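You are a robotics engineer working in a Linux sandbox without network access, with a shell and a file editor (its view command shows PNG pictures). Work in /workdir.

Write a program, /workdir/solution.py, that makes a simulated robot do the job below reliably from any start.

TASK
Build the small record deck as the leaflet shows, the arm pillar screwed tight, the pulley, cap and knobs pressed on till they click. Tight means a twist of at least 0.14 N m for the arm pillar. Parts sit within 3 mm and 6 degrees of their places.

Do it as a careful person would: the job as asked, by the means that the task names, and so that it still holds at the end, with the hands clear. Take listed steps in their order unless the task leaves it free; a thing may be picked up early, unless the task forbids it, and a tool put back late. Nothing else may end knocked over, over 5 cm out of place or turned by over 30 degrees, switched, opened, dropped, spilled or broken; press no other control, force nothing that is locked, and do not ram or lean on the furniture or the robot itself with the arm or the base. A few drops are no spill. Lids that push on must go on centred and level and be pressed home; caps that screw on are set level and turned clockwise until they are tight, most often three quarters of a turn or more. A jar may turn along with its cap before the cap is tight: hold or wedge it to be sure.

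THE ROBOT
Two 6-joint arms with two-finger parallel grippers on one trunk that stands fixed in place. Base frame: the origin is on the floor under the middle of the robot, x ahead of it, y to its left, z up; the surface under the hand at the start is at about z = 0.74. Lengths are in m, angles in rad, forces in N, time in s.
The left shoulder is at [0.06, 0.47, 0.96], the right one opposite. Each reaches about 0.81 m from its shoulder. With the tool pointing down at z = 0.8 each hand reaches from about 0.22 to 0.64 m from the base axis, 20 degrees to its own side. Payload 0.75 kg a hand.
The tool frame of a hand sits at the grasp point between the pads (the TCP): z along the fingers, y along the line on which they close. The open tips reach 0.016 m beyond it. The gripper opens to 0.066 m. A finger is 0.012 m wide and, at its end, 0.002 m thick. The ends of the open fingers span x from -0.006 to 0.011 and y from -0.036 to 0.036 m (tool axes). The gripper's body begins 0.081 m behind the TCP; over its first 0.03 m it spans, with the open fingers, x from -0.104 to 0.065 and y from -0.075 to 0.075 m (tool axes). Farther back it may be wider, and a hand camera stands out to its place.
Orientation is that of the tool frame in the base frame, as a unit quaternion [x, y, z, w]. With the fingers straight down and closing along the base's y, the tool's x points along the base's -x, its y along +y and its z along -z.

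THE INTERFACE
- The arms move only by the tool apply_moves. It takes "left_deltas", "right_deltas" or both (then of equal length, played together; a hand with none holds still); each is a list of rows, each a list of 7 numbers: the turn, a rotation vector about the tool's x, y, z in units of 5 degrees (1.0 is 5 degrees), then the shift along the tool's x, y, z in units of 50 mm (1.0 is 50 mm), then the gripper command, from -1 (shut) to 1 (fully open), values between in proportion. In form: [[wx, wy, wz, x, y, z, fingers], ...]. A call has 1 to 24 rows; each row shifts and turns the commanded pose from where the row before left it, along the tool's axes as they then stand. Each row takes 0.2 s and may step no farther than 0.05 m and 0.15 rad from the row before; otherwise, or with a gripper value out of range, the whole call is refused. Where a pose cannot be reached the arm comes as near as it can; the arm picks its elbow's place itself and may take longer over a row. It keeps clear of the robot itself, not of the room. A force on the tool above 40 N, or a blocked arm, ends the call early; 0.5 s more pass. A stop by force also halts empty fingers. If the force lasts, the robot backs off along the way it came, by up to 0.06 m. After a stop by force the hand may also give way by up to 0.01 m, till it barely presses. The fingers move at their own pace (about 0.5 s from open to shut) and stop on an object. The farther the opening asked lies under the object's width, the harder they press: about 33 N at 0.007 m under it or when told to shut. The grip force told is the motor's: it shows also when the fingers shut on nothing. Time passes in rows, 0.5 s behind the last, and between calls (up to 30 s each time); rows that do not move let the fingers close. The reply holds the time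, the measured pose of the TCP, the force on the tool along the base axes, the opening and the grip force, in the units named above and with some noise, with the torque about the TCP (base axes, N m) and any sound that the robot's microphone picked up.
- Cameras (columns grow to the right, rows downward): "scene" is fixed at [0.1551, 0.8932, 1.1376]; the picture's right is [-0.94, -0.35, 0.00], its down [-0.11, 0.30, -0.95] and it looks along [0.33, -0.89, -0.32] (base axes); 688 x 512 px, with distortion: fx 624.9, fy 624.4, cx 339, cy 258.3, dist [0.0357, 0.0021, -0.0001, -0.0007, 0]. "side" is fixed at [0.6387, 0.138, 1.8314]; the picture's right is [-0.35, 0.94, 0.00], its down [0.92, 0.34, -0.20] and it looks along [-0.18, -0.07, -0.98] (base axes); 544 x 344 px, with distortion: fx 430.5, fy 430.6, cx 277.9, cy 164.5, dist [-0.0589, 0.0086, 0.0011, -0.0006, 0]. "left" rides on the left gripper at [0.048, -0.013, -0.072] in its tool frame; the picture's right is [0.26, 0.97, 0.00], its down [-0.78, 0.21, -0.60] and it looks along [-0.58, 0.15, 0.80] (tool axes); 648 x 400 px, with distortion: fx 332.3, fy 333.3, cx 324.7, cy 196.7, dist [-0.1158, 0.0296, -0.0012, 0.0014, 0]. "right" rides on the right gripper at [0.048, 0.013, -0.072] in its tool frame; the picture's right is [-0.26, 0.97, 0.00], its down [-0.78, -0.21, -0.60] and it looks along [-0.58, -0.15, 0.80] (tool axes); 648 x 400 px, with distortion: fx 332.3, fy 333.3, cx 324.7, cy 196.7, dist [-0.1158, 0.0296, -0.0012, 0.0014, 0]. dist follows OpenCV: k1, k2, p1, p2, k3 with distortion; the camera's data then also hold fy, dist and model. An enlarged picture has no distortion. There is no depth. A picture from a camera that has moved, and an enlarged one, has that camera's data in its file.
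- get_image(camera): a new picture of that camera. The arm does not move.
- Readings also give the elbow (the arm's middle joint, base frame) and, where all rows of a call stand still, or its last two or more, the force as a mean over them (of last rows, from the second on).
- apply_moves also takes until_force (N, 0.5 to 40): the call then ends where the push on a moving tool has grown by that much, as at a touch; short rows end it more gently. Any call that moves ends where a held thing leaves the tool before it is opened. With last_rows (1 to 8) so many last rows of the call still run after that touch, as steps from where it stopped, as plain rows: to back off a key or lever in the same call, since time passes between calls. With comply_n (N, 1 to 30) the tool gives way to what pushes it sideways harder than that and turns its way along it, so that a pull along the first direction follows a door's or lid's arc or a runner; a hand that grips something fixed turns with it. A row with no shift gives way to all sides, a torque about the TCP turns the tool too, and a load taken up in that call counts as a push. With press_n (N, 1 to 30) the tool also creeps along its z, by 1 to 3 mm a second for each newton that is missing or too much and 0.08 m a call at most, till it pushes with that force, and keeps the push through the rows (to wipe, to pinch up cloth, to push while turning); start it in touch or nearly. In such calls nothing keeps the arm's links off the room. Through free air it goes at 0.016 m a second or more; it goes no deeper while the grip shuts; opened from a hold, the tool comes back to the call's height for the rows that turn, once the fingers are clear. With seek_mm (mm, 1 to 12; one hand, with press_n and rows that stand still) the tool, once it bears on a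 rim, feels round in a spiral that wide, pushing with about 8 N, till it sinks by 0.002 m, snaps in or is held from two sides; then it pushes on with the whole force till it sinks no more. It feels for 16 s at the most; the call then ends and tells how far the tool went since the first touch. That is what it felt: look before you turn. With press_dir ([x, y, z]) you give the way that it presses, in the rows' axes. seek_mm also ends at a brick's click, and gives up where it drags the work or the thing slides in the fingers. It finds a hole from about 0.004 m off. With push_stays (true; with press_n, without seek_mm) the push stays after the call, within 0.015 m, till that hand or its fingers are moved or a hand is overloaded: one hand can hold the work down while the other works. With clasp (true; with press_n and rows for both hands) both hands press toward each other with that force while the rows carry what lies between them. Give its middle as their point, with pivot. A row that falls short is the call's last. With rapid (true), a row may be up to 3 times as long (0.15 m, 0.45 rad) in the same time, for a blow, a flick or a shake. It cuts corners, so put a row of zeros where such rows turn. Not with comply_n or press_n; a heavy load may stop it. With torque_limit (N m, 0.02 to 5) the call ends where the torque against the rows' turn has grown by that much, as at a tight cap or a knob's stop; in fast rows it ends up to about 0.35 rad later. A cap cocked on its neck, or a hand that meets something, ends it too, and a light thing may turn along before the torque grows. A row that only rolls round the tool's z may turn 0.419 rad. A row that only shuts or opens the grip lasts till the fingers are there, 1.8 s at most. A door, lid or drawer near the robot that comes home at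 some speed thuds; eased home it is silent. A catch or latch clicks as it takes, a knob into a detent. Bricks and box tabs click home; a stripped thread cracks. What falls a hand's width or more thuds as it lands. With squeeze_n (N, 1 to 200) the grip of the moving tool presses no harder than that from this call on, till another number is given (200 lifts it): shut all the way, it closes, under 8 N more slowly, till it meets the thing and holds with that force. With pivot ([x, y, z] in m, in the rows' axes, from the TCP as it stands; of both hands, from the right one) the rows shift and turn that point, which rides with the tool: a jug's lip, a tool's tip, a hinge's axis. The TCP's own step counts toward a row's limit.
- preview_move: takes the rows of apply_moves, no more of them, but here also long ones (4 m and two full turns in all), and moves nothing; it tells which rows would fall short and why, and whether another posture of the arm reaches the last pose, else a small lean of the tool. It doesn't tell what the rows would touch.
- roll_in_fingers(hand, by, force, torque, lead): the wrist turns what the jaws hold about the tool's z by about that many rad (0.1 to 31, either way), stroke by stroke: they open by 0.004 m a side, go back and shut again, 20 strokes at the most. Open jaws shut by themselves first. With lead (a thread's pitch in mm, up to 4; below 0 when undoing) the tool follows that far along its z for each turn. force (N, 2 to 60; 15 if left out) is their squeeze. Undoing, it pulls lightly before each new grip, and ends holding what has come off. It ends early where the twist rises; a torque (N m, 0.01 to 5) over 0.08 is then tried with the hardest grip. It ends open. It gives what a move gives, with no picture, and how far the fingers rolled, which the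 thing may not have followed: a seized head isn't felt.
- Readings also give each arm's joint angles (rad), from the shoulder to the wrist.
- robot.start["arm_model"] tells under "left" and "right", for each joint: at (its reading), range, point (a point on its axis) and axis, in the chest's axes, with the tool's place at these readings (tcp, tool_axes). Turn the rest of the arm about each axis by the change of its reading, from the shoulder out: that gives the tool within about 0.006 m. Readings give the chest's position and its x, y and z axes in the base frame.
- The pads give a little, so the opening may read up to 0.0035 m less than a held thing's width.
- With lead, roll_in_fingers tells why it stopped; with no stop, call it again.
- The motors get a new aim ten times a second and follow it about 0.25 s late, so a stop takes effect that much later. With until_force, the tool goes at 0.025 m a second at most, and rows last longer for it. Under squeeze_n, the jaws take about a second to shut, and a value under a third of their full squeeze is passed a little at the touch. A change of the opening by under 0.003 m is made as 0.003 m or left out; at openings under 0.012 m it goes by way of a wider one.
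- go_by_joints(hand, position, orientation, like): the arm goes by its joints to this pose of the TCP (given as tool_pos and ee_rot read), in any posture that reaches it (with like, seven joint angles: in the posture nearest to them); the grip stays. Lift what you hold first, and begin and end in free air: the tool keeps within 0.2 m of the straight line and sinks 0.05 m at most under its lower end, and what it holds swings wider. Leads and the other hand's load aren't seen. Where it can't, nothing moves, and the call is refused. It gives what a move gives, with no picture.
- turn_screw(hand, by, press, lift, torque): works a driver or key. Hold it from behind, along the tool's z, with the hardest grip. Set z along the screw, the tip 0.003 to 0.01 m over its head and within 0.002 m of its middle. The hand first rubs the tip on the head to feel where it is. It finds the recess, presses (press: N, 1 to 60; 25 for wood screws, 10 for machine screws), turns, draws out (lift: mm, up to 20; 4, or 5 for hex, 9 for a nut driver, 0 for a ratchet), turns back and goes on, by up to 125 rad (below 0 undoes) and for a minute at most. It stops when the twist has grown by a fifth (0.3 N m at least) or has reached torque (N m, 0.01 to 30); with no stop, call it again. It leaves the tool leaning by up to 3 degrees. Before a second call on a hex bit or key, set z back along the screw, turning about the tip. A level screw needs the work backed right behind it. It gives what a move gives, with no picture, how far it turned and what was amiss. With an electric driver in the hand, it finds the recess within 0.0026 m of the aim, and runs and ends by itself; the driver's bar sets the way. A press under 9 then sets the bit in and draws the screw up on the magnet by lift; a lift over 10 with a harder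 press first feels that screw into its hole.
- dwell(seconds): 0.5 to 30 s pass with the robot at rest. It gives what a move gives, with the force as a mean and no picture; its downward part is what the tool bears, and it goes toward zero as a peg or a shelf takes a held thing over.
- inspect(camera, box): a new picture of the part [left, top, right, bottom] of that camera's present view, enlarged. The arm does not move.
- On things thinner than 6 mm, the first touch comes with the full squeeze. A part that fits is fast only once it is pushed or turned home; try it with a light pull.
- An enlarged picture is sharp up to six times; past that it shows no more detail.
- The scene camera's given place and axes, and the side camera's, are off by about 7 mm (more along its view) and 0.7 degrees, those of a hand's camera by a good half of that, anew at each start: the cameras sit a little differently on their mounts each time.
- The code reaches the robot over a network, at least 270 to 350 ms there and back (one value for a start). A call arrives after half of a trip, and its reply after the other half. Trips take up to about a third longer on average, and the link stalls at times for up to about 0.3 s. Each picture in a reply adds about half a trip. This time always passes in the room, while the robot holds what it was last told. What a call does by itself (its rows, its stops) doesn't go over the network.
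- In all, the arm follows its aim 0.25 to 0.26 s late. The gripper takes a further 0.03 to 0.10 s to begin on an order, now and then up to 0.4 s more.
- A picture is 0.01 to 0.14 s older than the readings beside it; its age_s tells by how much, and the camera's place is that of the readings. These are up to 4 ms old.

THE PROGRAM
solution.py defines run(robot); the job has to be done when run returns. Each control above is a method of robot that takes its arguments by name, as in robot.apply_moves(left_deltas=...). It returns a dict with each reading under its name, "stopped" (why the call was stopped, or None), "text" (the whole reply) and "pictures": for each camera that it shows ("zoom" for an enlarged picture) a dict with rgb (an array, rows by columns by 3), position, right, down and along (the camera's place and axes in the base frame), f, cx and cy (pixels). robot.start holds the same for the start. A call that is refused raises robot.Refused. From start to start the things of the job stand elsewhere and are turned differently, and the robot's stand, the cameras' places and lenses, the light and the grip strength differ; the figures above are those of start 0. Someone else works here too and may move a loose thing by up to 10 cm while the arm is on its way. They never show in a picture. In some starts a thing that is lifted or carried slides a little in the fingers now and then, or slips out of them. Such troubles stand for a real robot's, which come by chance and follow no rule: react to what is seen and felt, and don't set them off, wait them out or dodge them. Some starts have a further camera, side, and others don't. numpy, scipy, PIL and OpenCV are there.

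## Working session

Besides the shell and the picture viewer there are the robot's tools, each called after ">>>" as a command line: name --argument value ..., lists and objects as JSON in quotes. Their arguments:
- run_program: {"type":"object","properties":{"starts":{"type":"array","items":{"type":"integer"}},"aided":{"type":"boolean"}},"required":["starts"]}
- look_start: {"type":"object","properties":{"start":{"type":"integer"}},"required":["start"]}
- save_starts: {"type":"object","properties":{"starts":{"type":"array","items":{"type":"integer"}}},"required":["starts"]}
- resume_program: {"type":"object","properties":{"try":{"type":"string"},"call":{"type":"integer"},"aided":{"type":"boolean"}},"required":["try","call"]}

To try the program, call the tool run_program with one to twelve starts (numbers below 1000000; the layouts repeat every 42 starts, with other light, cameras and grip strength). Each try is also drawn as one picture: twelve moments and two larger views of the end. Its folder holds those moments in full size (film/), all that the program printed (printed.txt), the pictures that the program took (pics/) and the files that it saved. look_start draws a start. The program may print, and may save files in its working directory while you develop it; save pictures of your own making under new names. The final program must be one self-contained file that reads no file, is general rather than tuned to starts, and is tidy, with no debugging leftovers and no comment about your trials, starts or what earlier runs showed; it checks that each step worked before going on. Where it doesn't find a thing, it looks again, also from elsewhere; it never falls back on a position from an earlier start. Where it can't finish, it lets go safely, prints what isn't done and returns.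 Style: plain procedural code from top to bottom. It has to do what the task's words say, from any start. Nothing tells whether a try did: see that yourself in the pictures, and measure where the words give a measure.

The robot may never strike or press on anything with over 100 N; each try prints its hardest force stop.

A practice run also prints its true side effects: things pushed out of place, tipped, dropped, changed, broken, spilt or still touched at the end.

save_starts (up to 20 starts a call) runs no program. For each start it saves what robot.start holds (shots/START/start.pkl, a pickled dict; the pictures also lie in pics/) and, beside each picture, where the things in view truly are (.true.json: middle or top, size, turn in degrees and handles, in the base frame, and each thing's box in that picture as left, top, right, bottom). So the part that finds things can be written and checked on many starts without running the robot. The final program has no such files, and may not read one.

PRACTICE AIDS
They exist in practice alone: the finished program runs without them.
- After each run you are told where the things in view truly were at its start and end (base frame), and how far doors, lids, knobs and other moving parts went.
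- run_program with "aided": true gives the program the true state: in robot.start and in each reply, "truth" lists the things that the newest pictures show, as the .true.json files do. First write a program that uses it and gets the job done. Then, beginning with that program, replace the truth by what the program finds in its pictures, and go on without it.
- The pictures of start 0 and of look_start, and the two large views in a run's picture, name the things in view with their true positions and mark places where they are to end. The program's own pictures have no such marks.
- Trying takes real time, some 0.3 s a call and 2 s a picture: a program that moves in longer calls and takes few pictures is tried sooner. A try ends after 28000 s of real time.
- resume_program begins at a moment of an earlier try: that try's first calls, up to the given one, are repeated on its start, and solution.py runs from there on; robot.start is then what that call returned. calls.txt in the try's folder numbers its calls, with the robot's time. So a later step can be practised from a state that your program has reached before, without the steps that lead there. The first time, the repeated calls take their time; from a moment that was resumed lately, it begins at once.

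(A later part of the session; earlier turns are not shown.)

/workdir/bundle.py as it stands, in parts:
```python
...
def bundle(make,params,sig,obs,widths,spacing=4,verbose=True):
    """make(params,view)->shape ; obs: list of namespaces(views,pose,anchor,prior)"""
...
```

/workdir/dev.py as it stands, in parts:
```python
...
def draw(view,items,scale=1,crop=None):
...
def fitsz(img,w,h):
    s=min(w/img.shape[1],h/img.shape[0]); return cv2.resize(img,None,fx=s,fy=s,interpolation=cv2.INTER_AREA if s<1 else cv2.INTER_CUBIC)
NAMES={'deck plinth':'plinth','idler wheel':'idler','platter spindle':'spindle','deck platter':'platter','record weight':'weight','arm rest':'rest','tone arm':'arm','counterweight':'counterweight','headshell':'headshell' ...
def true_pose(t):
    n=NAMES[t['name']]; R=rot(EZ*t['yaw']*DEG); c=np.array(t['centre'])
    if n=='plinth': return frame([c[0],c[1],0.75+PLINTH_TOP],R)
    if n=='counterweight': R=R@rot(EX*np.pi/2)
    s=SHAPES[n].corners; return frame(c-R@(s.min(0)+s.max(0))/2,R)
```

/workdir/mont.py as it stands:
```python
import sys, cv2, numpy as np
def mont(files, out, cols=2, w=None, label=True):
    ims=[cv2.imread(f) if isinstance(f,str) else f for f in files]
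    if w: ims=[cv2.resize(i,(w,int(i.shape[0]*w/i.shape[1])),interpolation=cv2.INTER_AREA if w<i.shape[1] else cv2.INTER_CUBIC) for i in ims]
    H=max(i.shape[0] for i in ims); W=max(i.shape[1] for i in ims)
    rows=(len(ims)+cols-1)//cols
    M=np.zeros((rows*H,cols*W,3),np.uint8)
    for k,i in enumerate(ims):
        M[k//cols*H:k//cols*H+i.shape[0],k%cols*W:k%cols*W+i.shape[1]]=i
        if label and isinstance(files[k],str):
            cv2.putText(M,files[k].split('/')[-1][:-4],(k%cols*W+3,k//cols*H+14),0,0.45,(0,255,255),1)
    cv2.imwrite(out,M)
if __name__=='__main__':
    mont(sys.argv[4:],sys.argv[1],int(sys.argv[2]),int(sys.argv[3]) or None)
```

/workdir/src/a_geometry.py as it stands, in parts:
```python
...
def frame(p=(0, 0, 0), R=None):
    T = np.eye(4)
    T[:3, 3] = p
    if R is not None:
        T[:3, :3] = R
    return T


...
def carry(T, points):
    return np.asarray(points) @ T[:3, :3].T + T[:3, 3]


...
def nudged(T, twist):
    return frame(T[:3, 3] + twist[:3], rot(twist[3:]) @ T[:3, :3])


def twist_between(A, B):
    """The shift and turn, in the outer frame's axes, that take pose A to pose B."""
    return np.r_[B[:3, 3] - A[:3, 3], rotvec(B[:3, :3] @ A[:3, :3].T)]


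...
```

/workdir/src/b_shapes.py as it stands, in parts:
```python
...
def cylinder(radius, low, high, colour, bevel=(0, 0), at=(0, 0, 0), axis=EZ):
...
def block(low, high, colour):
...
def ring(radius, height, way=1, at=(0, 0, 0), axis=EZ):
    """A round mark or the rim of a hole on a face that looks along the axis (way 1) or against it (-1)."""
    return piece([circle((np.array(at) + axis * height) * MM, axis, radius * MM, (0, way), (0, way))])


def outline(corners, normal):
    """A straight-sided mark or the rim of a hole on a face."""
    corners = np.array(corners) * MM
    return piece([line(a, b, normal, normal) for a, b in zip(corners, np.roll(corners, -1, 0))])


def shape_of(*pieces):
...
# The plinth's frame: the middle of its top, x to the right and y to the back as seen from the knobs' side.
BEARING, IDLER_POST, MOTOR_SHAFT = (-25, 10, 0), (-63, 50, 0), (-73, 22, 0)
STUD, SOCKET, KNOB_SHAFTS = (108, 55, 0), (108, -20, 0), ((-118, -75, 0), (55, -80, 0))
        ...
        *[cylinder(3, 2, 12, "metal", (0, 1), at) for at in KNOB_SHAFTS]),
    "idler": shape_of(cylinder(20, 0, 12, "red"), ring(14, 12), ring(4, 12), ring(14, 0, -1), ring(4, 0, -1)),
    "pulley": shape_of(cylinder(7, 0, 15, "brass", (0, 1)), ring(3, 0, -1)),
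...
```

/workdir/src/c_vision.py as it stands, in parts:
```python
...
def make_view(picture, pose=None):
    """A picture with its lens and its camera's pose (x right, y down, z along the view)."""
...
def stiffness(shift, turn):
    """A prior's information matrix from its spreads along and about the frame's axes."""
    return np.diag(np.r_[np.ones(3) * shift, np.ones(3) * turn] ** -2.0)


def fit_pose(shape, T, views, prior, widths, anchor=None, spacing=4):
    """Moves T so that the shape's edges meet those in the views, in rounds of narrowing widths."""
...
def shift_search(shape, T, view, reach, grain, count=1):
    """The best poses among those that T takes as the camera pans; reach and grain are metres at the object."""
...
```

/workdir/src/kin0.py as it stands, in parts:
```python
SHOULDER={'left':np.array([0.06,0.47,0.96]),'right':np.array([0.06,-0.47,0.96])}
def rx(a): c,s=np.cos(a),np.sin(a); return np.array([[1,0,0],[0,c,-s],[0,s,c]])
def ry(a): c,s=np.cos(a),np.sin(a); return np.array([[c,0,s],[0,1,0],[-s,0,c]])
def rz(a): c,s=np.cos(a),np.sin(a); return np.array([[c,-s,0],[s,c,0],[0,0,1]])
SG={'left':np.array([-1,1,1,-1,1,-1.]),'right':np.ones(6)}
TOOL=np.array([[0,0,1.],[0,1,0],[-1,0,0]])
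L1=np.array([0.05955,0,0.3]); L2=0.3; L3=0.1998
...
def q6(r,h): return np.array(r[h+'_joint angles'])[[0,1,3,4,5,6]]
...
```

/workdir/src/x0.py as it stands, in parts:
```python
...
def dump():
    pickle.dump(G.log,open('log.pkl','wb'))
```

View /workdir/tmp/a.png

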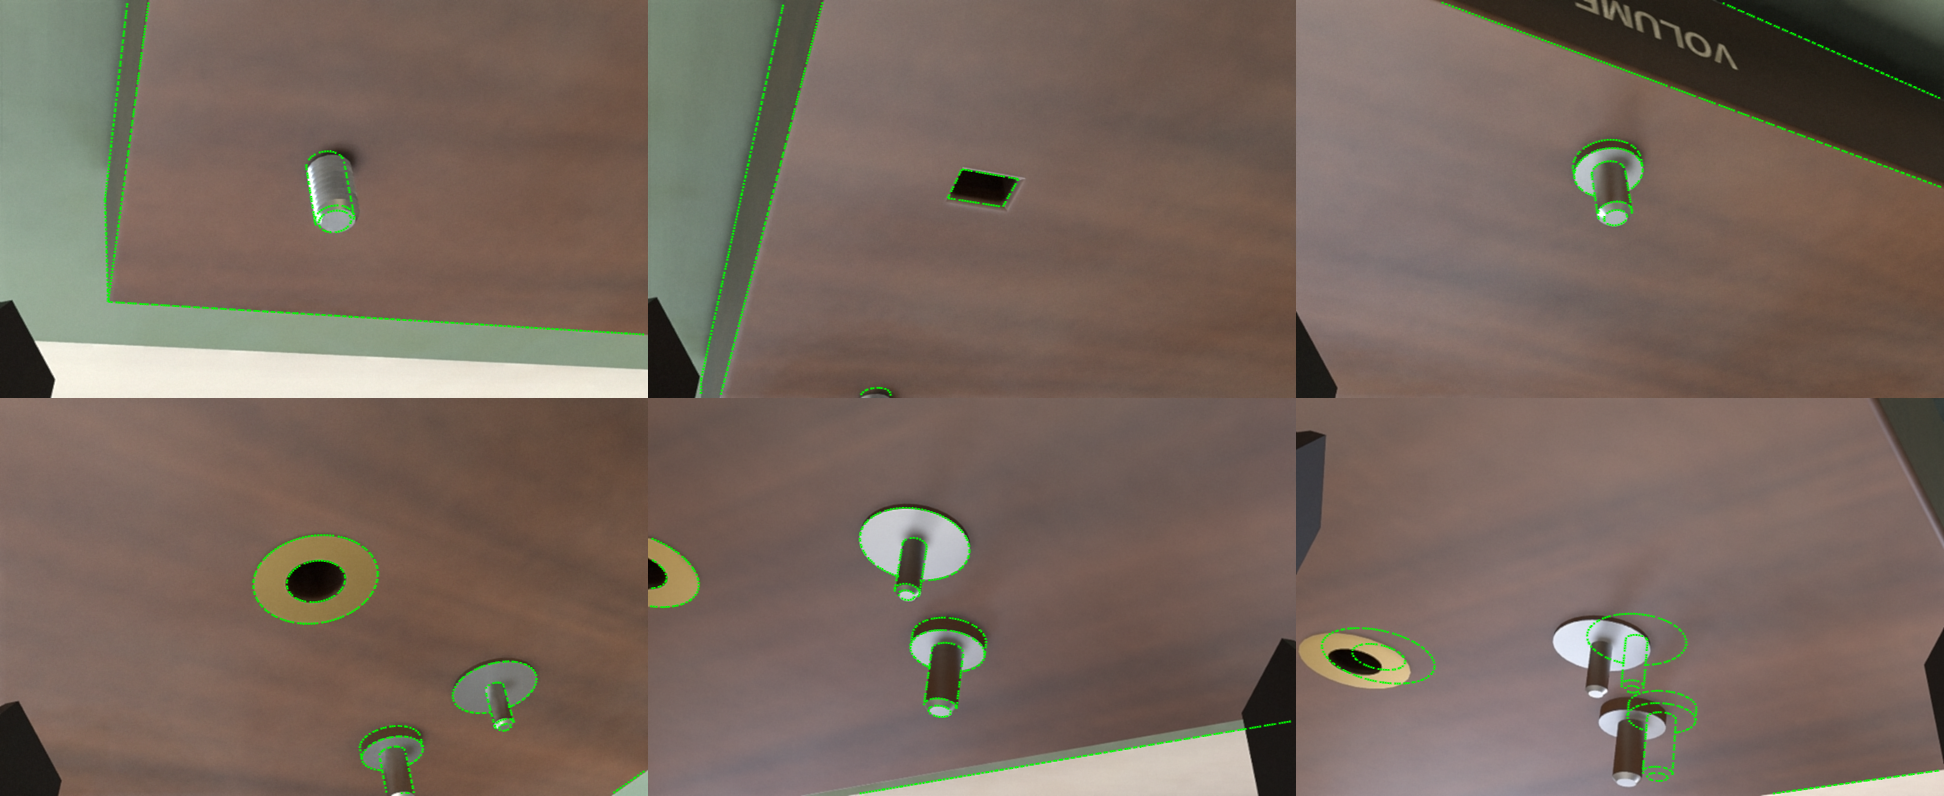

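```bash
cd /workdir && python3 - <<'E'
s=open('src/b_shapes.py').read()
a=s.index("BEARING, IDLER_POST"); b=s.index('    "idler":')
s=s[:a]+'''BEARING, IDLER_POST, MOTOR_SHAFT = (-25, 8, 0), (-66, 48.2, 0), (-75.5, 21.8, 0)
STUD, SOCKET, KNOB_SHAFTS = (105, 55, 0), (105, -20, 0), ((-117, -75, 0), (56, -80, 0))
PLINTH_TOP = 36 * MM

SHAPES = {
    "plinth": shape_of(
        block((-139.5, -99.5, -28.7), (139.5, 99.5, 0), "wood"),
        ring(10.9, 0.3, at=BEARING), ring(5.1, 0.3, at=BEARING),
        cylinder(7, 0, 3, "metal", at=IDLER_POST), cylinder(3, 3, 16, "metal", (0, 1), IDLER_POST),
        ring(9, 1, at=MOTOR_SHAFT), cylinder(2, 1, 11, "metal", (0, 0.8), MOTOR_SHAFT),
        cylinder(4, 0, 14, "metal", (0, 1), STUD),
        outline(np.array(SOCKET) + [(-5.3, -3.7, 0), (5.3, -3.7, 0), (5.3, 3.7, 0), (-5.3, 3.7, 0)], EZ),
        *[cylinder(6, 0, 2, "metal", at=at) for at in KNOB_SHAFTS],
        *[cylinder(3, 2, 12, "metal", (0, 1), at) for at in KNOB_SHAFTS]),
'''+s[b:]
open('src/b_shapes.py','w').write(s)
E
cat > exp/k1.py <<'E'
from dev import *
exec(open('src/kin0.py').read().split('CAMP=')[0])
from scipy.optimize import least_squares
def load(run):
    L=pickle.load(open(f'runs/{run}/log.pkl','rb'))
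    T0=true_pose([t for e in L for t in e['reply']['truth'] if t['name']=='deck plinth'][0]); out=[]
    for e in L:
        if e['tag']!='plinth': continue
        h,pic=list(e['reply']['pictures'].items())[0]
        if h=='zoom': continue
        v=make_view(pic); best=None
        for s,T in shift_search(SHAPES['plinth'],T0,v,0.03,0.003,8):
            r=fit_pose(SHAPES['plinth'],T,[v],stiffness(0.02,0.1),[0.008,0.005,0.003,0.002,0.001,0.001,0.0005,0.0003])
            if best is None or r.score>best.score: best=r
        st=e['state']; Tt=frame(st[h+'_tool_pos'],Rotation.from_quat(st[h+'_ee_rot']).as_matrix())
        out.append(dict(h=h,q=q6(st,h),Tt=Tt,cam=v.pose,pose=best.pose,info=best.information,score=best.score,count=best.count))
    return T0,out
D={r:load(r) for r in ('005_start5','005_start9')}
pickle.dump(D,open('tmp/k1.pkl','wb'))
for r,(T0,out) in D.items():
    print(r)
    for o in out: print(o['h'],'%.2f'%o['score'],o['count'],o['q'],twist_between(T0,o['pose'])*np.r_[[1000]*3,[57.3]*3],np.sqrt(np.diag(np.linalg.inv(o['info'])))*np.r_[[1000]*3,[57.3]*3])
E
time ./py exp/k1.py
```

```text
005_start5
right 0.65 370 [ 0.799  0.293  1.693 -0.014  0.841 -0.009] [-6.15  -1.117 -1.483  0.401  2.596 -0.663] [0.167 0.168 0.353 0.157 0.194 0.115]
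right 0.61 441 [ 0.85   0.29   1.555 -0.103  1.222  0.049] [-9.741 -0.091 -2.972  0.496  2.796 -0.486] [0.155 0.168 0.374 0.161 0.192 0.091]
right 0.70 362 [ 0.827  0.368  1.55   0.138  0.904 -0.077] [-7.007  0.159 -1.563  0.518  2.348 -0.352] [0.177 0.197 0.233 0.155 0.155 0.111]
right 0.62 491 [ 0.819  0.368  1.649 -0.03   0.916  0.216] [-4.913 -0.731 -1.811  0.57   2.418 -0.715] [0.1   0.126 0.22  0.112 0.129 0.062]
right 0.57 501 [ 0.965  0.517  1.33  -0.194  1.314  0.209] [-8.391 -1.945 -4.81   0.216  2.726 -0.618] [0.131 0.141 0.261 0.118 0.153 0.082]
right 0.61 481 [0.916 0.794 0.899 0.003 1.447 0.229] [-7.275 -0.141 -2.129  0.722  2.426  0.055] [0.116 0.182 0.161 0.107 0.13  0.079]
right 0.39 543 [ 0.962  0.422  1.564 -0.202  1.161  0.234] [-5.166 -3.802 -7.579 -0.118  1.77  -0.96 ] [0.199 0.167 0.32  0.185 0.144 0.104]
right 0.61 385 [ 0.71   0.6    1.152  0.11   1.513 -1.096] [-9.765 -1.695  1.538  0.902  2.763  0.001] [0.139 0.199 0.207 0.105 0.207 0.08 ]
right 0.63 352 [ 0.789  0.625  0.99  -0.016  1.562 -0.028] [-10.568   2.274   0.757   0.896   2.952   0.033] [0.149 0.199 0.372 0.204 0.274 0.113]
right 0.67 493 [ 0.869  0.332  1.59  -0.016  1.168  0.002] [-8.155 -0.41  -3.235  0.426  2.524 -0.546] [0.147 0.137 0.302 0.148 0.141 0.071]
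right 0.48 379 [ 0.963  0.443  1.567 -0.325  0.84   0.365] [-2.011 -3.213 -7.584 -0.213 -2.961 -1.104] [0.243 0.273 0.305 0.155 0.198 0.165]
right 0.59 416 [ 0.4    0.086  1.991  0.496  1.075 -1.278] [-5.539  3.496  7.354  1.755  1.918 -0.226] [0.197 0.429 0.372 0.114 0.178 0.103]
right 0.71 514 [0.935 0.803 0.831 0.061 1.55  0.117] [-7.837  0.182 -2.431  0.558  2.704  0.066] [0.088 0.126 0.152 0.095 0.114 0.06 ]
right 0.65 530 [ 0.942  0.419  1.504 -0.157  1.269  0.094] [-7.965 -2.376 -5.035  0.237  2.576 -0.721] [0.137 0.13  0.255 0.132 0.123 0.069]
left 0.65 486 [ 1.033  0.487  1.323 -0.028  1.155  0.147] [ -2.371 -18.726   4.7    -1.94   -1.861  -1.264] [0.189 0.129 0.322 0.171 0.154 0.088]
left 0.56 556 [ 0.958  0.328  1.852 -0.251  0.56   0.274] [ -9.663 -17.375   8.534  -2.017  -1.485  -2.032] [0.246 0.192 0.264 0.109 0.133 0.081]
left 0.68 477 [0.97  0.654 0.991 0.148 1.333 0.04 ] [ -0.112 -16.726   3.991  -1.578  -1.729  -0.497] [0.123 0.121 0.245 0.142 0.156 0.075]
left 0.46 462 [ 1.122  0.906  0.721 -0.297  1.513  1.162] [  0.317 -18.77    3.604  -2.135  -3.514  -1.933] [0.231 0.134 0.312 0.233 0.111 0.155]
left 0.53 506 [ 1.072  0.517  1.576 -0.389  0.681  0.468] [ -9.521 -18.667   4.807  -1.738  -1.189  -2.143] [0.188 0.101 0.212 0.087 0.121 0.081]
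left 0.60 470 [ 0.548  0.494  1.461  0.492  1.253 -1.353] [-0.805 -4.669 -0.397 -0.395 -2.312 -0.089] [0.167 0.212 0.23  0.098 0.179 0.12 ]
left 0.55 480 [ 0.997  0.545  1.426 -0.059  0.836  0.127] [ -4.266 -16.493   5.04   -1.824  -2.023  -1.466] [0.129 0.104 0.174 0.101 0.116 0.087]
left 0.60 451 [ 1.241  0.529  1.314 -0.161  1.066  1.045] [ -1.86  -23.319   6.256  -2.118  -1.864  -1.533] [0.393 0.225 0.333 0.185 0.128 0.182]
left 0.37 574 [ 0.958  0.429  1.653 -0.152  0.705  0.168] [ -8.543 -15.736  12.679  -2.909  -1.325  -1.758] [0.194 0.137 0.269 0.123 0.159 0.08 ]
left 0.55 558 [ 0.916  0.543  1.258 -0.068  1.246 -0.059] [ -3.585 -15.411   3.907  -1.385  -1.406  -1.298] [0.156 0.115 0.294 0.13  0.194 0.074]
left 0.39 502 [ 1.037  0.3    1.71  -0.182  0.817  0.253] [ -9.016 -20.909  13.295  -5.229  -1.13   -3.122] [0.333 0.254 0.404 0.16  0.196 0.122]
left 0.48 526 [ 1.042  0.497  1.475 -0.216  0.904  0.417] [ -6.151 -19.001   6.91   -3.152  -1.656  -2.179] [0.225 0.115 0.348 0.152 0.183 0.101]
left 0.45 529 [ 0.946  0.503  1.536 -0.208  0.808  0.19 ] [ -7.73  -16.411   8.793  -3.997  -0.98   -2.059] [0.128 0.123 0.242 0.107 0.153 0.073]
left 0.68 441 [ 0.684  0.693  0.892  0.068  1.414 -1.407] [-0.924 -7.263 -1.61  -0.819 -2.166 -0.84 ] [0.162 0.165 0.329 0.123 0.247 0.097]
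005_start9
right 0.64 378 [0.911 0.623 1.162 0.028 1.407 0.089] [ 9.247 -5.78   3.746 -2.655 -3.251  1.176] [0.149 0.175 0.255 0.145 0.174 0.101]
right 0.62 533 [ 1.229  0.621  1.201 -0.218  1.487  1.593] [11.416  5.36  16.434 -1.094 -5.159  1.659] [0.213 0.127 0.242 0.141 0.114 0.109]
right 0.64 428 [ 0.871  0.175  1.869 -0.236  0.908  0.201] [ 4.426 -1.672  2.18  -2.269 -2.551  2.185] [0.114 0.139 0.244 0.121 0.152 0.075]
right 0.69 394 [0.799 0.799 0.798 0.028 1.682 1.079] [ 8.499 -6.182 -0.157 -3.29  -3.16   0.346] [0.112 0.129 0.178 0.117 0.164 0.059]
right 0.61 459 [ 0.853  0.38   1.609  0.147  1.059 -0.033] [ 4.473 -4.847  1.314 -2.941 -2.653  1.734] [0.11  0.126 0.241 0.108 0.143 0.079]
right 0.71 380 [ 0.822  0.747  0.904 -0.211  1.698 -1.044] [12.341 -6.569  0.753 -2.714 -3.375  0.61 ] [0.143 0.189 0.223 0.119 0.207 0.073]
right 0.71 470 [ 0.998  0.302  1.503 -0.154  1.566  0.182] [15.213 -4.79   7.971 -2.381 -3.671  1.306] [0.168 0.175 0.326 0.179 0.166 0.095]
right 0.66 521 [0.819 0.784 0.871 0.236 1.709 0.326] [ 8.39  -8.068  0.699 -3.463 -3.172  0.622] [0.097 0.142 0.141 0.108 0.14  0.063]
right 0.61 408 [ 0.916  0.876  0.691 -0.169  1.836  0.056] [11.122 -4.643  4.502 -2.752 -3.708  0.463] [0.143 0.174 0.221 0.119 0.204 0.085]
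right 0.65 396 [0.768 0.412 1.351 0.29  1.365 1.093] [  7.803 -10.211  -1.493  -3.529  -2.569   0.963] [0.133 0.198 0.286 0.198 0.269 0.091]
right 0.69 457 [ 0.735 -0.178  2.358 -0.066  0.538 -0.019] [-4.538 -0.14  -2.81  -2.315 -2.052  2.652] [0.196 0.21  0.307 0.116 0.139 0.079]
right 0.59 366 [ 1.129  0.379  1.785 -0.609  0.918  1.271] [ 3.121  9.441  8.49  -1.27  -3.133  2.779] [0.211 0.149 0.159 0.076 0.096 0.114]
right 0.60 491 [ 0.916  0.045  2.128  0.143  0.586 -0.033] [ 0.094  1.239  2.462 -2.447 -3.033  2.472] [0.161 0.106 0.225 0.117 0.15  0.076]
right 0.80 523 [ 1.14   0.377  1.435 -0.248  1.307  0.988] [13.622  0.983 11.51  -1.71  -3.719  1.38 ] [0.13  0.158 0.208 0.157 0.114 0.089]
left 0.42 488 [ 1.105  0.471  1.333 -0.016  1.086  0.108] [6.512 5.804 5.042 2.616 1.119 6.686] [0.197 0.129 0.372 0.151 0.206 0.101]
left 0.62 533 [ 1.136  0.848  0.698 -0.098  1.66   0.475] [13.509  9.585 -0.663 -0.367 -0.392  6.807] [0.151 0.133 0.288 0.148 0.165 0.086]
left 0.48 335 [ 1.068  0.871  0.517 -0.136  1.702  0.049] [10.736  1.222  1.537 -4.097  0.259  4.231] [0.239 0.234 0.513 0.23  0.301 0.183]
left 0.73 560 [ 1.009  0.552  1.269  0.152  1.211 -0.195] [10.793  8.156 -6.11   0.833  1.66   6.547] [0.117 0.093 0.238 0.099 0.15  0.053]
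left 0.31 502 [1.098 0.579 1.225 0.045 1.15  0.072] [2.663 7.847 3.797 1.666 0.461 4.514] [0.196 0.144 0.318 0.154 0.194 0.098]
left 0.80 412 [ 0.937  0.457  1.41   0.115  1.03  -0.576] [11.247  0.709 -4.244 -0.     1.91   6.359] [0.141 0.143 0.238 0.094 0.172 0.076]
left 0.68 473 [ 1.059  0.211  1.904  0.284  0.628 -0.194] [ 9.676 10.246 -8.334 -0.07   2.583  5.789] [0.299 0.226 0.352 0.106 0.135 0.072]
left 0.76 495 [ 0.883  0.677  0.984  0.089  1.513 -0.885] [15.266  2.42  -6.169  1.351  0.319  6.687] [0.132 0.112 0.223 0.101 0.218 0.075]
left 0.50 377 [1.047 0.635 1.115 0.058 1.185 0.014] [ 7.543  2.967  4.375  0.207 -4.877  6.494] [0.149 0.135 0.265 0.149 0.199 0.132]
left 0.71 501 [ 0.927  0.613  1.229  0.264  1.269 -0.609] [10.225  7.126 -8.123  1.76   1.529  6.384] [0.121 0.097 0.212 0.09  0.158 0.062]
left 0.46 549 [ 1.045  0.621  1.161 -0.073  1.297  0.052] [14.307  4.686 -0.307 -1.318  0.709  5.74 ] [0.158 0.123 0.299 0.142 0.196 0.088]
left 0.44 522 [ 0.649  0.621  1.372  0.565  1.115 -1.356] [ 8.716 -2.46  -7.991  1.509  3.659  4.336] [0.197 0.188 0.208 0.093 0.186 0.159]
left 0.43 378 [ 1.042  0.618  1.23  -0.131  1.096  0.096] [10.768  0.484  0.611 -1.021  0.083  5.41 ] [0.179 0.139 0.291 0.144 0.252 0.146]
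left 0.74 459 [ 0.775  0.513  1.545  0.408  0.745 -0.949] [10.715 -5.653 -2.31  -0.008  3.287  5.611] [0.125 0.142 0.158 0.072 0.117 0.091]
real	0m17.101s
user	0m16.985s
sys	0m0.108s
```

```bash
cd /workdir && cat > exp/k2.py <<'E'
from dev import *
exec(open('src/kin0.py').read().split('CAMP=')[0])
from scipy.optimize import least_squares
D=pickle.load(open('tmp/k1.pkl','rb'))
def chain(h,q):
    q=q*SG[h]; ax=[];pt=[]
    p=SHOULDER[h].copy(); R=np.eye(3)
    ax.append(R[:,2]);pt.append(p); R=rz(q[0]); ax.append(R[:,1]);pt.append(p); R=R@ry(q[1]); p=p+R@L1
    ax.append(R[:,1]);pt.append(p); R=R@ry(q[2]-np.pi/2); p=p+R[:,0]*L2
    ax.append(R[:,0]);pt.append(p); R=R@rx(q[3]); ax.append(R[:,1]);pt.append(p); R=R@ry(q[4]); ax.append(R[:,0]);pt.append(p); R=R@rx(q[5])
    return np.array(ax),np.array(pt),frame(p+R[:,0]*L3,R@TOOL)
def grav(h,q):
    ax,pt,T=chain(h,q)
    ms=[(1,0.8,(pt[1]*0.3+pt[2]*0.7)),(2,0.75,(pt[2]*0.45+pt[3]*0.55)),(5,0.9,carry(T,[0,0,-0.11]))]
    return np.array([sum(np.cross(c-pt[j],[0,0,-9.81*m])@ax[j] for k,m,c in ms if k>=j) for j in range(6)])
GR={'off':(6,0.03),'camp':(3,0.003),'camr':(3,0.006),'pl':(3,0.002),'flex':(6,0.02),'base':(6,0.005),'gain':(6,0.02),'tool':(3,0.03),'sin':(12,0.01)}
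def model(h,o,P):
    q=o['q']; dq=P['off']+P['flex']*grav(h,q)*SG[h]*[1,.2,.3,1,1,1]+P['gain']*q+P['sin'][:6]*np.sin(q)+P['sin'][6:]*np.cos(q)
    T=o['Tt']@inv(chain(h,q)[2])@chain(h,q+dq)[2]
    B=frame(SHOULDER[h]+P['base'][:3],rot(P['base'][3:]))@frame(-SHOULDER[h])
    M=inv(o['Tt'])@o['cam']
    return B@T@frame([0,0,-.2],rot(P['tool']))@frame([0,0,.2])@nudged(M,np.r_[P['camp'],P['camr']])
for use in (['off','camp','camr','pl'],['off','camp','camr','pl','flex'],['off','camp','camr','pl','flex','base'],['off','camp','camr','pl','flex','gain'],['off','camp','camr','pl','flex','tool'],['off','camp','camr','pl','flex','sin','gain','base','tool']):
  print(use)
  for r,(T0,out) in D.items():
    for h in ('right','left'):
        O=[o for o in out if o['h']==h and o['score']>=0.545]
        def unpack(x):
            P={k:np.zeros(n) for k,(n,s) in GR.items()}; i=0
            for k in use: P[k]=x[i:i+GR[k][0]]*GR[k][1]; i+=GR[k][0]
            return P
        def errs(x):
            P=unpack(x); Tp=nudged(T0,np.r_[P['pl'][:2],0,0,0,P['pl'][2]*5])
            return np.array([twist_between(Tp,model(h,o,P)@inv(o['cam'])@o['pose']) for o in O])
        f=lambda x: np.r_[(errs(x)/np.r_[[0.0005]*3,[0.003]*3]).ravel(),x]
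        s=least_squares(f,np.zeros(sum(GR[k][0] for k in use)),loss='soft_l1')
        P=unpack(s.x); print(' ',r,h,len(O),'rms',np.sqrt((errs(s.x)**2).mean(0))*np.r_[[1000]*3,[57.3]*3],' '.join(k+str(np.round(P[k]*1000).astype(int)) for k in use))
E
time ./py exp/k2.py
```

```text
['off', 'camp', 'camr', 'pl']
  005_start5 right 12 rms [0.164 0.156 0.245 0.094 0.141 0.066] off[ 16  -5   6 -35 -23  13] camp[ 0 -3  2] camr[ 8 -1  1] pl[1 0 1]
  005_start5 left 8 rms [0.18  0.244 0.429 0.152 0.226 0.044] off[-12   4  -9  14  46  10] camp[ 1  4 -2] camr[-5  3 -1] pl[-2  2  1]
  005_start9 right 14 rms [0.258 0.156 0.407 0.165 0.355 0.104] off[-23  -1  -6  74   6 -17] camp[-2  0  2] camr[-2  1 -1] pl[1 3 0]
  005_start9 left 7 rms [0.17  0.26  0.571 0.06  0.259 0.052] off[  -4   -3    4    8   -3 -120] camp[ 5 -2 -2] camr[-7 -3  1] pl[ 0 -1  0]
['off', 'camp', 'camr', 'pl', 'flex']
  005_start5 right 12 rms [0.137 0.139 0.232 0.081 0.144 0.063] off[ 17  -8   0 -36 -24  14] camp[ 0 -3  2] camr[8 0 1] pl[1 0 1] flex[0 1 8 2 0 0]
  005_start5 left 8 rms [0.188 0.276 0.338 0.122 0.228 0.044] off[-13  12 -11  13  47  11] camp[ 0  4 -2] camr[-5  3 -1] pl[-2  1  2] flex[ 0 -3 -2 -1  5  0]
  005_start9 right 14 rms [0.239 0.145 0.41  0.166 0.356 0.104] off[-23   0  -7  74   6 -17] camp[-2  0  2] camr[-2  1 -1] pl[1 3 0] flex[ 0  0  1  1 -1  0]
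  005_start9 left 7 rms [0.189 0.221 0.407 0.075 0.237 0.05 ] off[  -4    2   -1    9   -2 -120] camp[ 4 -2 -2] camr[-8 -2  1] pl[ 1 -2  0] flex[ 0 -2  0  3  7  0]
['off', 'camp', 'camr', 'pl', 'flex', 'base']
  005_start5 right 12 rms [0.124 0.134 0.249 0.07  0.135 0.056] off[ 14 -12   1 -35 -21  14] camp[ 0 -3  1] camr[7 0 1] pl[0 0 0] flex[ 0  1  6 -2 -2  0] base[-1  1 -3 -2 -1  0]
  005_start5 left 8 rms [0.161 0.256 0.359 0.126 0.22  0.046] off[ -9   8 -11  13  46  11] camp[ 1  4 -1] camr[-6  2 -1] pl[0 0 1] flex[ 0 -3  1  1  7  0] base[3 0 1 0 2 0]
  005_start9 right 14 rms [0.223 0.154 0.403 0.144 0.347 0.104] off[-22  -5  -6  73  10 -16] camp[-2  0  1] camr[-2  1 -1] pl[0 0 0] flex[ 0  1 -2 -3 -4  0] base[-1 -3 -3  0  1  0]
  005_start9 left 7 rms [0.198 0.22  0.246 0.093 0.217 0.054] off[  -2    6   -4   10    0 -118] camp[ 4 -2 -3] camr[-6 -3  1] pl[0 0 0] flex[ 0 -2 -2  0  9  0] base[-1  3 -1  2 -4  0]
['off', 'camp', 'camr', 'pl', 'flex', 'gain']
  005_start5 right 12 rms [0.14  0.146 0.223 0.082 0.142 0.063] off[ 18  -6   3 -36 -24  14] camp[ 0 -3  2] camr[8 0 1] pl[1 0 1] flex[ 0  0  7  0 -1  0] gain[-2  0 -1  0 -1  0]
  005_start5 left 8 rms [0.171 0.287 0.354 0.103 0.227 0.04 ] off[-11  12 -14  13  53  11] camp[ 0  4 -2] camr[-5  3 -1] pl[-1  1  2] flex[ 0 -1  0  3  2  0] gain[-2 -5 -2  2 -4 -1]
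  005_start9 right 14 rms [0.221 0.117 0.4   0.166 0.353 0.09 ] off[-22   4  -3  74   1 -17] camp[-2  0  2] camr[-2  1 -1] pl[1 3 0] flex[ 0 -4 -2  9  4  0] gain[-2  3  0  6  3  1]
  005_start9 left 7 rms [0.21  0.149 0.217 0.066 0.21  0.053] off[  -9   16   19    8    1 -117] camp[ 4 -1 -2] camr[-7 -3  1] pl[ 0 -1  1] flex[  0 -16   3   3   5   0] gain[ 6  6 -9  2 -6  2]
['off', 'camp', 'camr', 'pl', 'flex', 'tool']
  005_start5 right 12 rms [0.141 0.136 0.223 0.083 0.143 0.065] off[ 17  -9   1 -36 -23   7] camp[ 0 -2  2] camr[-1  0  1] pl[0 0 1] flex[0 1 8 3 0 0] tool[ 9 -1  7]
  005_start5 left 8 rms [0.184 0.278 0.33  0.125 0.228 0.042] off[-13  12 -10  13  47   6] camp[ 0  3 -2] camr[ 1  0 -1] pl[-1  1  2] flex[ 0 -3 -3 -2  5  0] tool[-6  4 -6]
  005_start9 right 14 rms [0.238 0.145 0.412 0.166 0.356 0.104] off[-23   0  -7  73   6  -8] camp[-2  0  2] camr[0 1 0] pl[1 3 0] flex[ 0  0  1  1 -1  0] tool[-2 -1 -8]
  005_start9 left 7 rms [0.181 0.228 0.411 0.073 0.234 0.052] off[ -4   3  -1   9  -2 -60] camp[ 5 -3 -2] camr[-1 -2  1] pl[ 1 -2  0] flex[ 0 -2  0  3  8  0] tool[-7 -1 60]
['off', 'camp', 'camr', 'pl', 'flex', 'sin', 'gain', 'base', 'tool']
  005_start5 right 12 rms [0.128 0.138 0.217 0.074 0.131 0.057] off[ 14 -12   3 -32 -15   8] camp[ 0 -2  1] camr[0 0 1] pl[0 0 0] flex[ 0  1  6 -1 -4  0] sin[ 0  0 -1  0 -2  0  2 -1  0 -3 -2 -1] gain[-1 -1 -1  0 -3 -1] base[-1  1 -3 -2  0  0] tool[9 0 8]
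  005_start5 left 8 rms [0.15  0.226 0.362 0.114 0.216 0.045] off[-7  9 -8 13 44  6] camp[ 0  3 -1] camr[ 1  0 -1] pl[0 0 1] flex[ 0 -2  1  3  3  0] sin[-1 -1 -1  0  2  0 -1  1  0 -1  5 -1] gain[-1 -3 -3  2 -1  0] base[3 0 1 0 2 0] tool[-7  3 -6]
  005_start9 right 14 rms [0.195 0.113 0.386 0.148 0.342 0.084] off[-19   1  -1  70   9  -9] camp[-2  0  0] camr[0 1 0] pl[0 0 0] flex[ 0 -3 -4  4 -2  0] sin[ 1  0  1  1 -3 -1 -1 -2 -1  4 -1  0] gain[-3  1 -2  5  2  2] base[-1 -3 -4 -1  2  0] tool[-1  0 -9]
  005_start9 left 7 rms [0.22  0.151 0.172 0.069 0.21  0.04 ] off[ -5  12  12   8   3 -57] camp[ 4 -2 -3] camr[-1 -2  1] pl[0 0 0] flex[  0 -11   1   2   3   0] sin[ 0 -1 -1  0 -1  1 -2 -1  2  1  2 -3] gain[ 4  3 -6  1 -5  2] base[ 0  1 -1  1 -2  0] tool[-6 -2 57]
real	0m40.967s
user	0m40.900s
sys	0m0.041s
```

```bash
cd /workdir
cat > exp/b2.py <<'E'
from bundle import *
L=pickle.load(open('runs/004_start4/log.pkl','rb'))
truth={}
for e in L:
    for t in e['reply']['truth']: truth.setdefault(t['name'],[]); truth[t['name']]+=[t] if t not in truth[t['name']] else []
M={}
M['counterweight']=(lambda p,v: shape_of(cylinder(12,-p.h,p.h,'m'),ring(p.a,p.h),ring(p.a,-p.h,-1),),dict(h=9,a=5.3))
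M['headshell']=(lambda p,v: shape_of(block((-p.w,-15,p.z),(p.w,15,p.t),'b'),block((-p.rw,p.ra,0),(p.rw,p.rb,p.z),'r'),outline([(-p.s,15,p.sz-p.s),(p.s,15,p.sz-p.s),(p.s,15,p.sz+p.s),(-p.s,15,p.sz+p.s)],EY)),dict(w=8,z=7,t=21,rw=6,ra=-13,rb=9,s=3,sz=14))
M['deck knob']=(lambda p,v: shape_of(cylinder(11,0,p.h,'c',(0,p.b))),dict(h=16,b=1.5))
M['pivot cap']=(lambda p,v: shape_of(cylinder(9.5,0,p.h,'c',(0,p.b))),dict(h=14,b=1.5))
M['record weight']=(lambda p,v: shape_of(cylinder(20,0,p.h,'c',(0,p.b))),dict(h=16,b=2))
M['motor pulley']=(lambda p,v: shape_of(cylinder(7,0,p.h,'c',(0,p.b))),dict(h=15,b=1))
M['idler wheel']=(lambda p,v: shape_of(cylinder(20,0,p.h,'c'),ring(p.a,p.h),ring(p.b,p.h)),dict(h=12,a=14,b=4))
M['arm pillar']=(lambda p,v: shape_of(cylinder(13,0,p.h,'c'),cylinder(p.r,p.h,49,'m',(0,p.b))),dict(h=24,r=4,b=1.2))
M['platter spindle']=(lambda p,v: shape_of(cylinder(p.r0,0,p.a,'c',(1,0)),cylinder(14,p.a,p.b,'m'),cylinder(p.r1,p.b,70,'m',(0,1))),dict(r0=4,a=22,b=38,r1=3.5))
M['deck platter']=(lambda p,v: shape_of(cylinder(85,0,p.a,'c'),cylinder(p.r,p.a,p.b,'m'),cylinder(p.h,p.b,34,'m'),ring(p.i,34)),dict(a=18,b=20,r=82,h=18,i=4))
M['arm rest']=(lambda p,v: shape_of(block((-p.w,-p.d,p.a),(p.w,p.d,p.b),'c'),block((-9,-p.d,p.b),(-p.i,p.d,50),'c'),block((p.i,-p.d,p.b),(9,p.d,50),'c')),dict(w=8,d=6,a=10,b=40,i=5))
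M['tone arm']=(lambda p,v: shape_of(cylinder(11,0,16,'m'),ring(p.i,16),cylinder(p.r,p.a,-10,'m',at=(0,0,p.z),axis=EY),block((-p.t,p.b,p.z-p.t),(p.t,p.a,p.z+p.t),'m'),cylinder(p.cr,10,p.c,'m',at=(0,0,p.z),axis=EY),cylinder(p.sr,p.c,p.e,'m',(0,1),(0,0,p.z),EY)),dict(i=4.3,r=4,a=-105,b=-118,z=8,t=2.5,cr=5.5,c=16,sr=4,e=36))
ims=[]
for name,(make,par) in M.items():
    if sys.argv[1:] and NAMES[name] not in sys.argv[1:]: continue
    par={k:v+0.013 for k,v in par.items()}; sh=make(SimpleNamespace(**par),None); obs=[]
    for i in range(0,len(L),2):
        if L[i]['tag']!=name: continue
        v,z=[make_view(list(L[k]['reply']['pictures'].values())[0]) for k in (i,i+1)]
        best=None
        for t in truth[name]:
            for flip in ((0,1) if name=='headshell' else (0,)):
                T0=true_pose(t)@frame(R=rot(EZ*np.pi*flip))
                for s,T in shift_search(sh,T0,v,0.025,0.0005,6):
                    r=fit_pose(sh,T,[v,z],stiffness(0.01,0.06),[0.002,0.002,0.0015,0.001,0.001,0.0007,0.0005,0.0003])
                    r.flip=flip
                    if len(r.terms)==2 and (best is None or r.score>best.score): best=r
        obs.append(SimpleNamespace(views=[z] if name!='tone arm' else [v,z],pose=best.pose,anchor=best.pose,prior=stiffness(0.01,0.05)))
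    print(name,end=' ')
    par=bundle(make,par,{'*':2},obs,[0.0015,0.001,0.001,0.0007,0.0005,0.0004,0.0003,0.0002],spacing=3)
    sh=make(SimpleNamespace(**par),None)
    ims+=[fitsz(draw(o.views[-1],[(sh,o.pose)],2,40),380,330) for o in obs]
mont(ims,'tmp/a.png',5)
E
time ./py exp/b2.py
```

```text
counterweight score 0.73 h=9.04(0.05) a=5.34(0.05)
headshell score 0.67 w=7.93(0.04) z=8.43(0.14) t=22.12(0.16) rw=5.78(0.10) ra=-12.40(0.14) rb=8.31(0.36) s=7.12(0.14) sz=15.36(0.20)
deck knob score 0.78 h=15.95(0.20) b=1.46(0.07)
pivot cap score 0.88 h=14.09(0.20) b=1.51(0.06)
record weight score 0.77 h=16.15(0.12) b=2.00(0.05)
motor pulley score 0.68 h=15.12(0.23) b=0.13(0.10)
idler wheel score 0.90 h=11.98(0.10) a=14.61(0.06) b=4.27(0.12)
arm pillar score 0.85 h=23.92(0.09) r=3.99(0.05) b=1.19(0.10)
platter spindle score 0.84 r0=4.98(0.08) a=23.83(0.27) b=41.87(0.33) r1=3.52(0.05)
deck platter score 0.73 a=20.06(0.08) b=21.89(0.07) r=82.92(0.03) h=18.55(0.06) i=3.62(0.17)
arm rest score 0.53 w=8.83(0.05) d=6.24(0.05) a=10.05(0.33) b=40.37(0.10) i=4.79(0.06)
tone arm score 0.63 i=4.15(0.05) r=3.63(0.03) a=-101.15(0.55) b=-114.18(0.61) z=7.33(0.07) t=2.48(0.05) cr=5.44(0.10) c=16.48(0.13) sr=3.52(0.04) e=37.99(0.39)
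real	0m7.674s
user	0m7.296s
sys	0m0.332s
```

View /workdir/tmp/a.png

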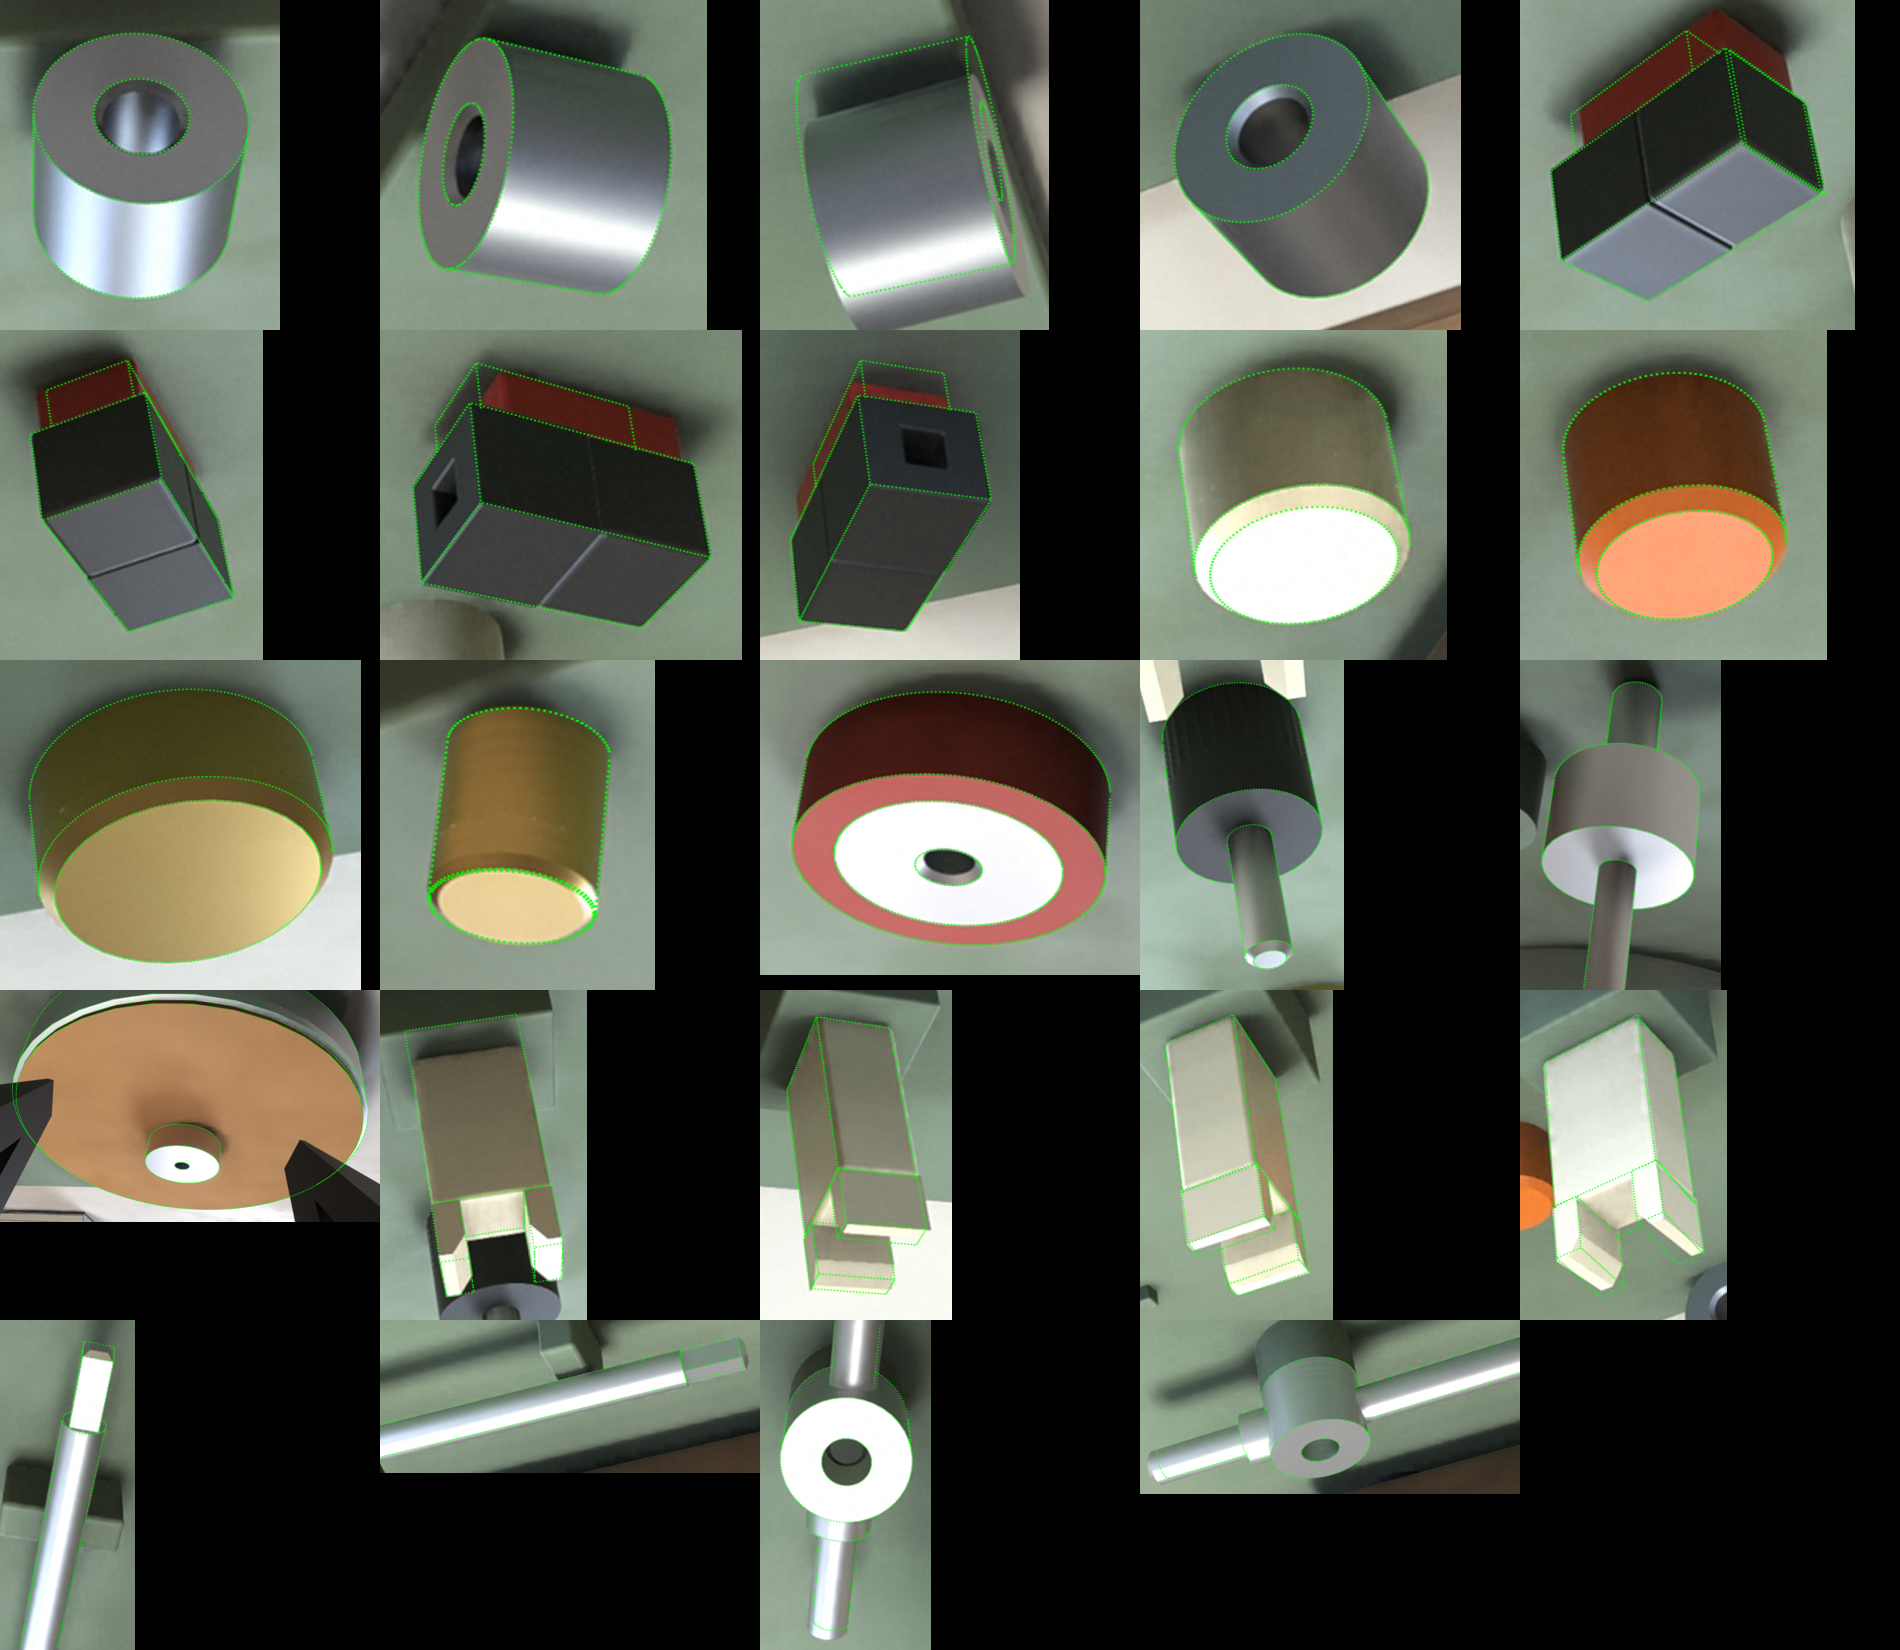

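```bash
cd /workdir && cat > exp/g1.py <<'E'
from bundle import *
L=pickle.load(open('runs/005_start5/log.pkl','rb'))
ims=[]
for e in L:
    if e['tag']=='plinth': continue
    for k,p in e['reply']['pictures'].items():
        print(e['tag'],k,e['state']['right_finger_gap'],e['state']['right_tool_pos'],e['state']['right_ee_rot'])
        ims.append(fitsz(np.ascontiguousarray((255*(p['rgb'][:,:,::-1]/255.)**0.6).astype(np.uint8)),480,330))
mont(ims,'tmp/a.png',4)
E
./py exp/g1.py
```

```text
start scene 0.066 [0.3127, -0.1665, 1.0584] [0.0, 1.0, -0.004, -0.003]
start right 0.066 [0.3127, -0.1665, 1.0584] [0.0, 1.0, -0.004, -0.003]
start left 0.066 [0.3127, -0.1665, 1.0584] [0.0, 1.0, -0.004, -0.003]
start side 0.066 [0.3127, -0.1665, 1.0584] [0.0, 1.0, -0.004, -0.003]
gripper zoom 0.066 [0.3605, -0.2021, 0.9838] [0.213, 0.977, 0.002, -0.001]
fingers right 0.066 [0.3605, -0.2021, 0.9838] [0.213, 0.977, 0.002, -0.001]
gripper zoom 0.0 [0.3603, -0.2007, 0.984] [0.216, 0.976, 0.003, 0.0]
fingers right 0.0 [0.3603, -0.2007, 0.984] [0.216, 0.976, 0.003, 0.0]
gripper zoom 0.0656 [0.3602, -0.2003, 0.9836] [-0.537, 0.843, 0.002, 0.002]
fingers right 0.0656 [0.3602, -0.2003, 0.9836] [-0.537, 0.843, 0.002, 0.002]
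gripper zoom 0.0227 [0.3604, -0.2004, 0.9832] [-0.537, 0.843, 0.003, 0.003]
fingers right 0.0227 [0.3604, -0.2004, 0.9832] [-0.537, 0.843, 0.003, 0.003]
```

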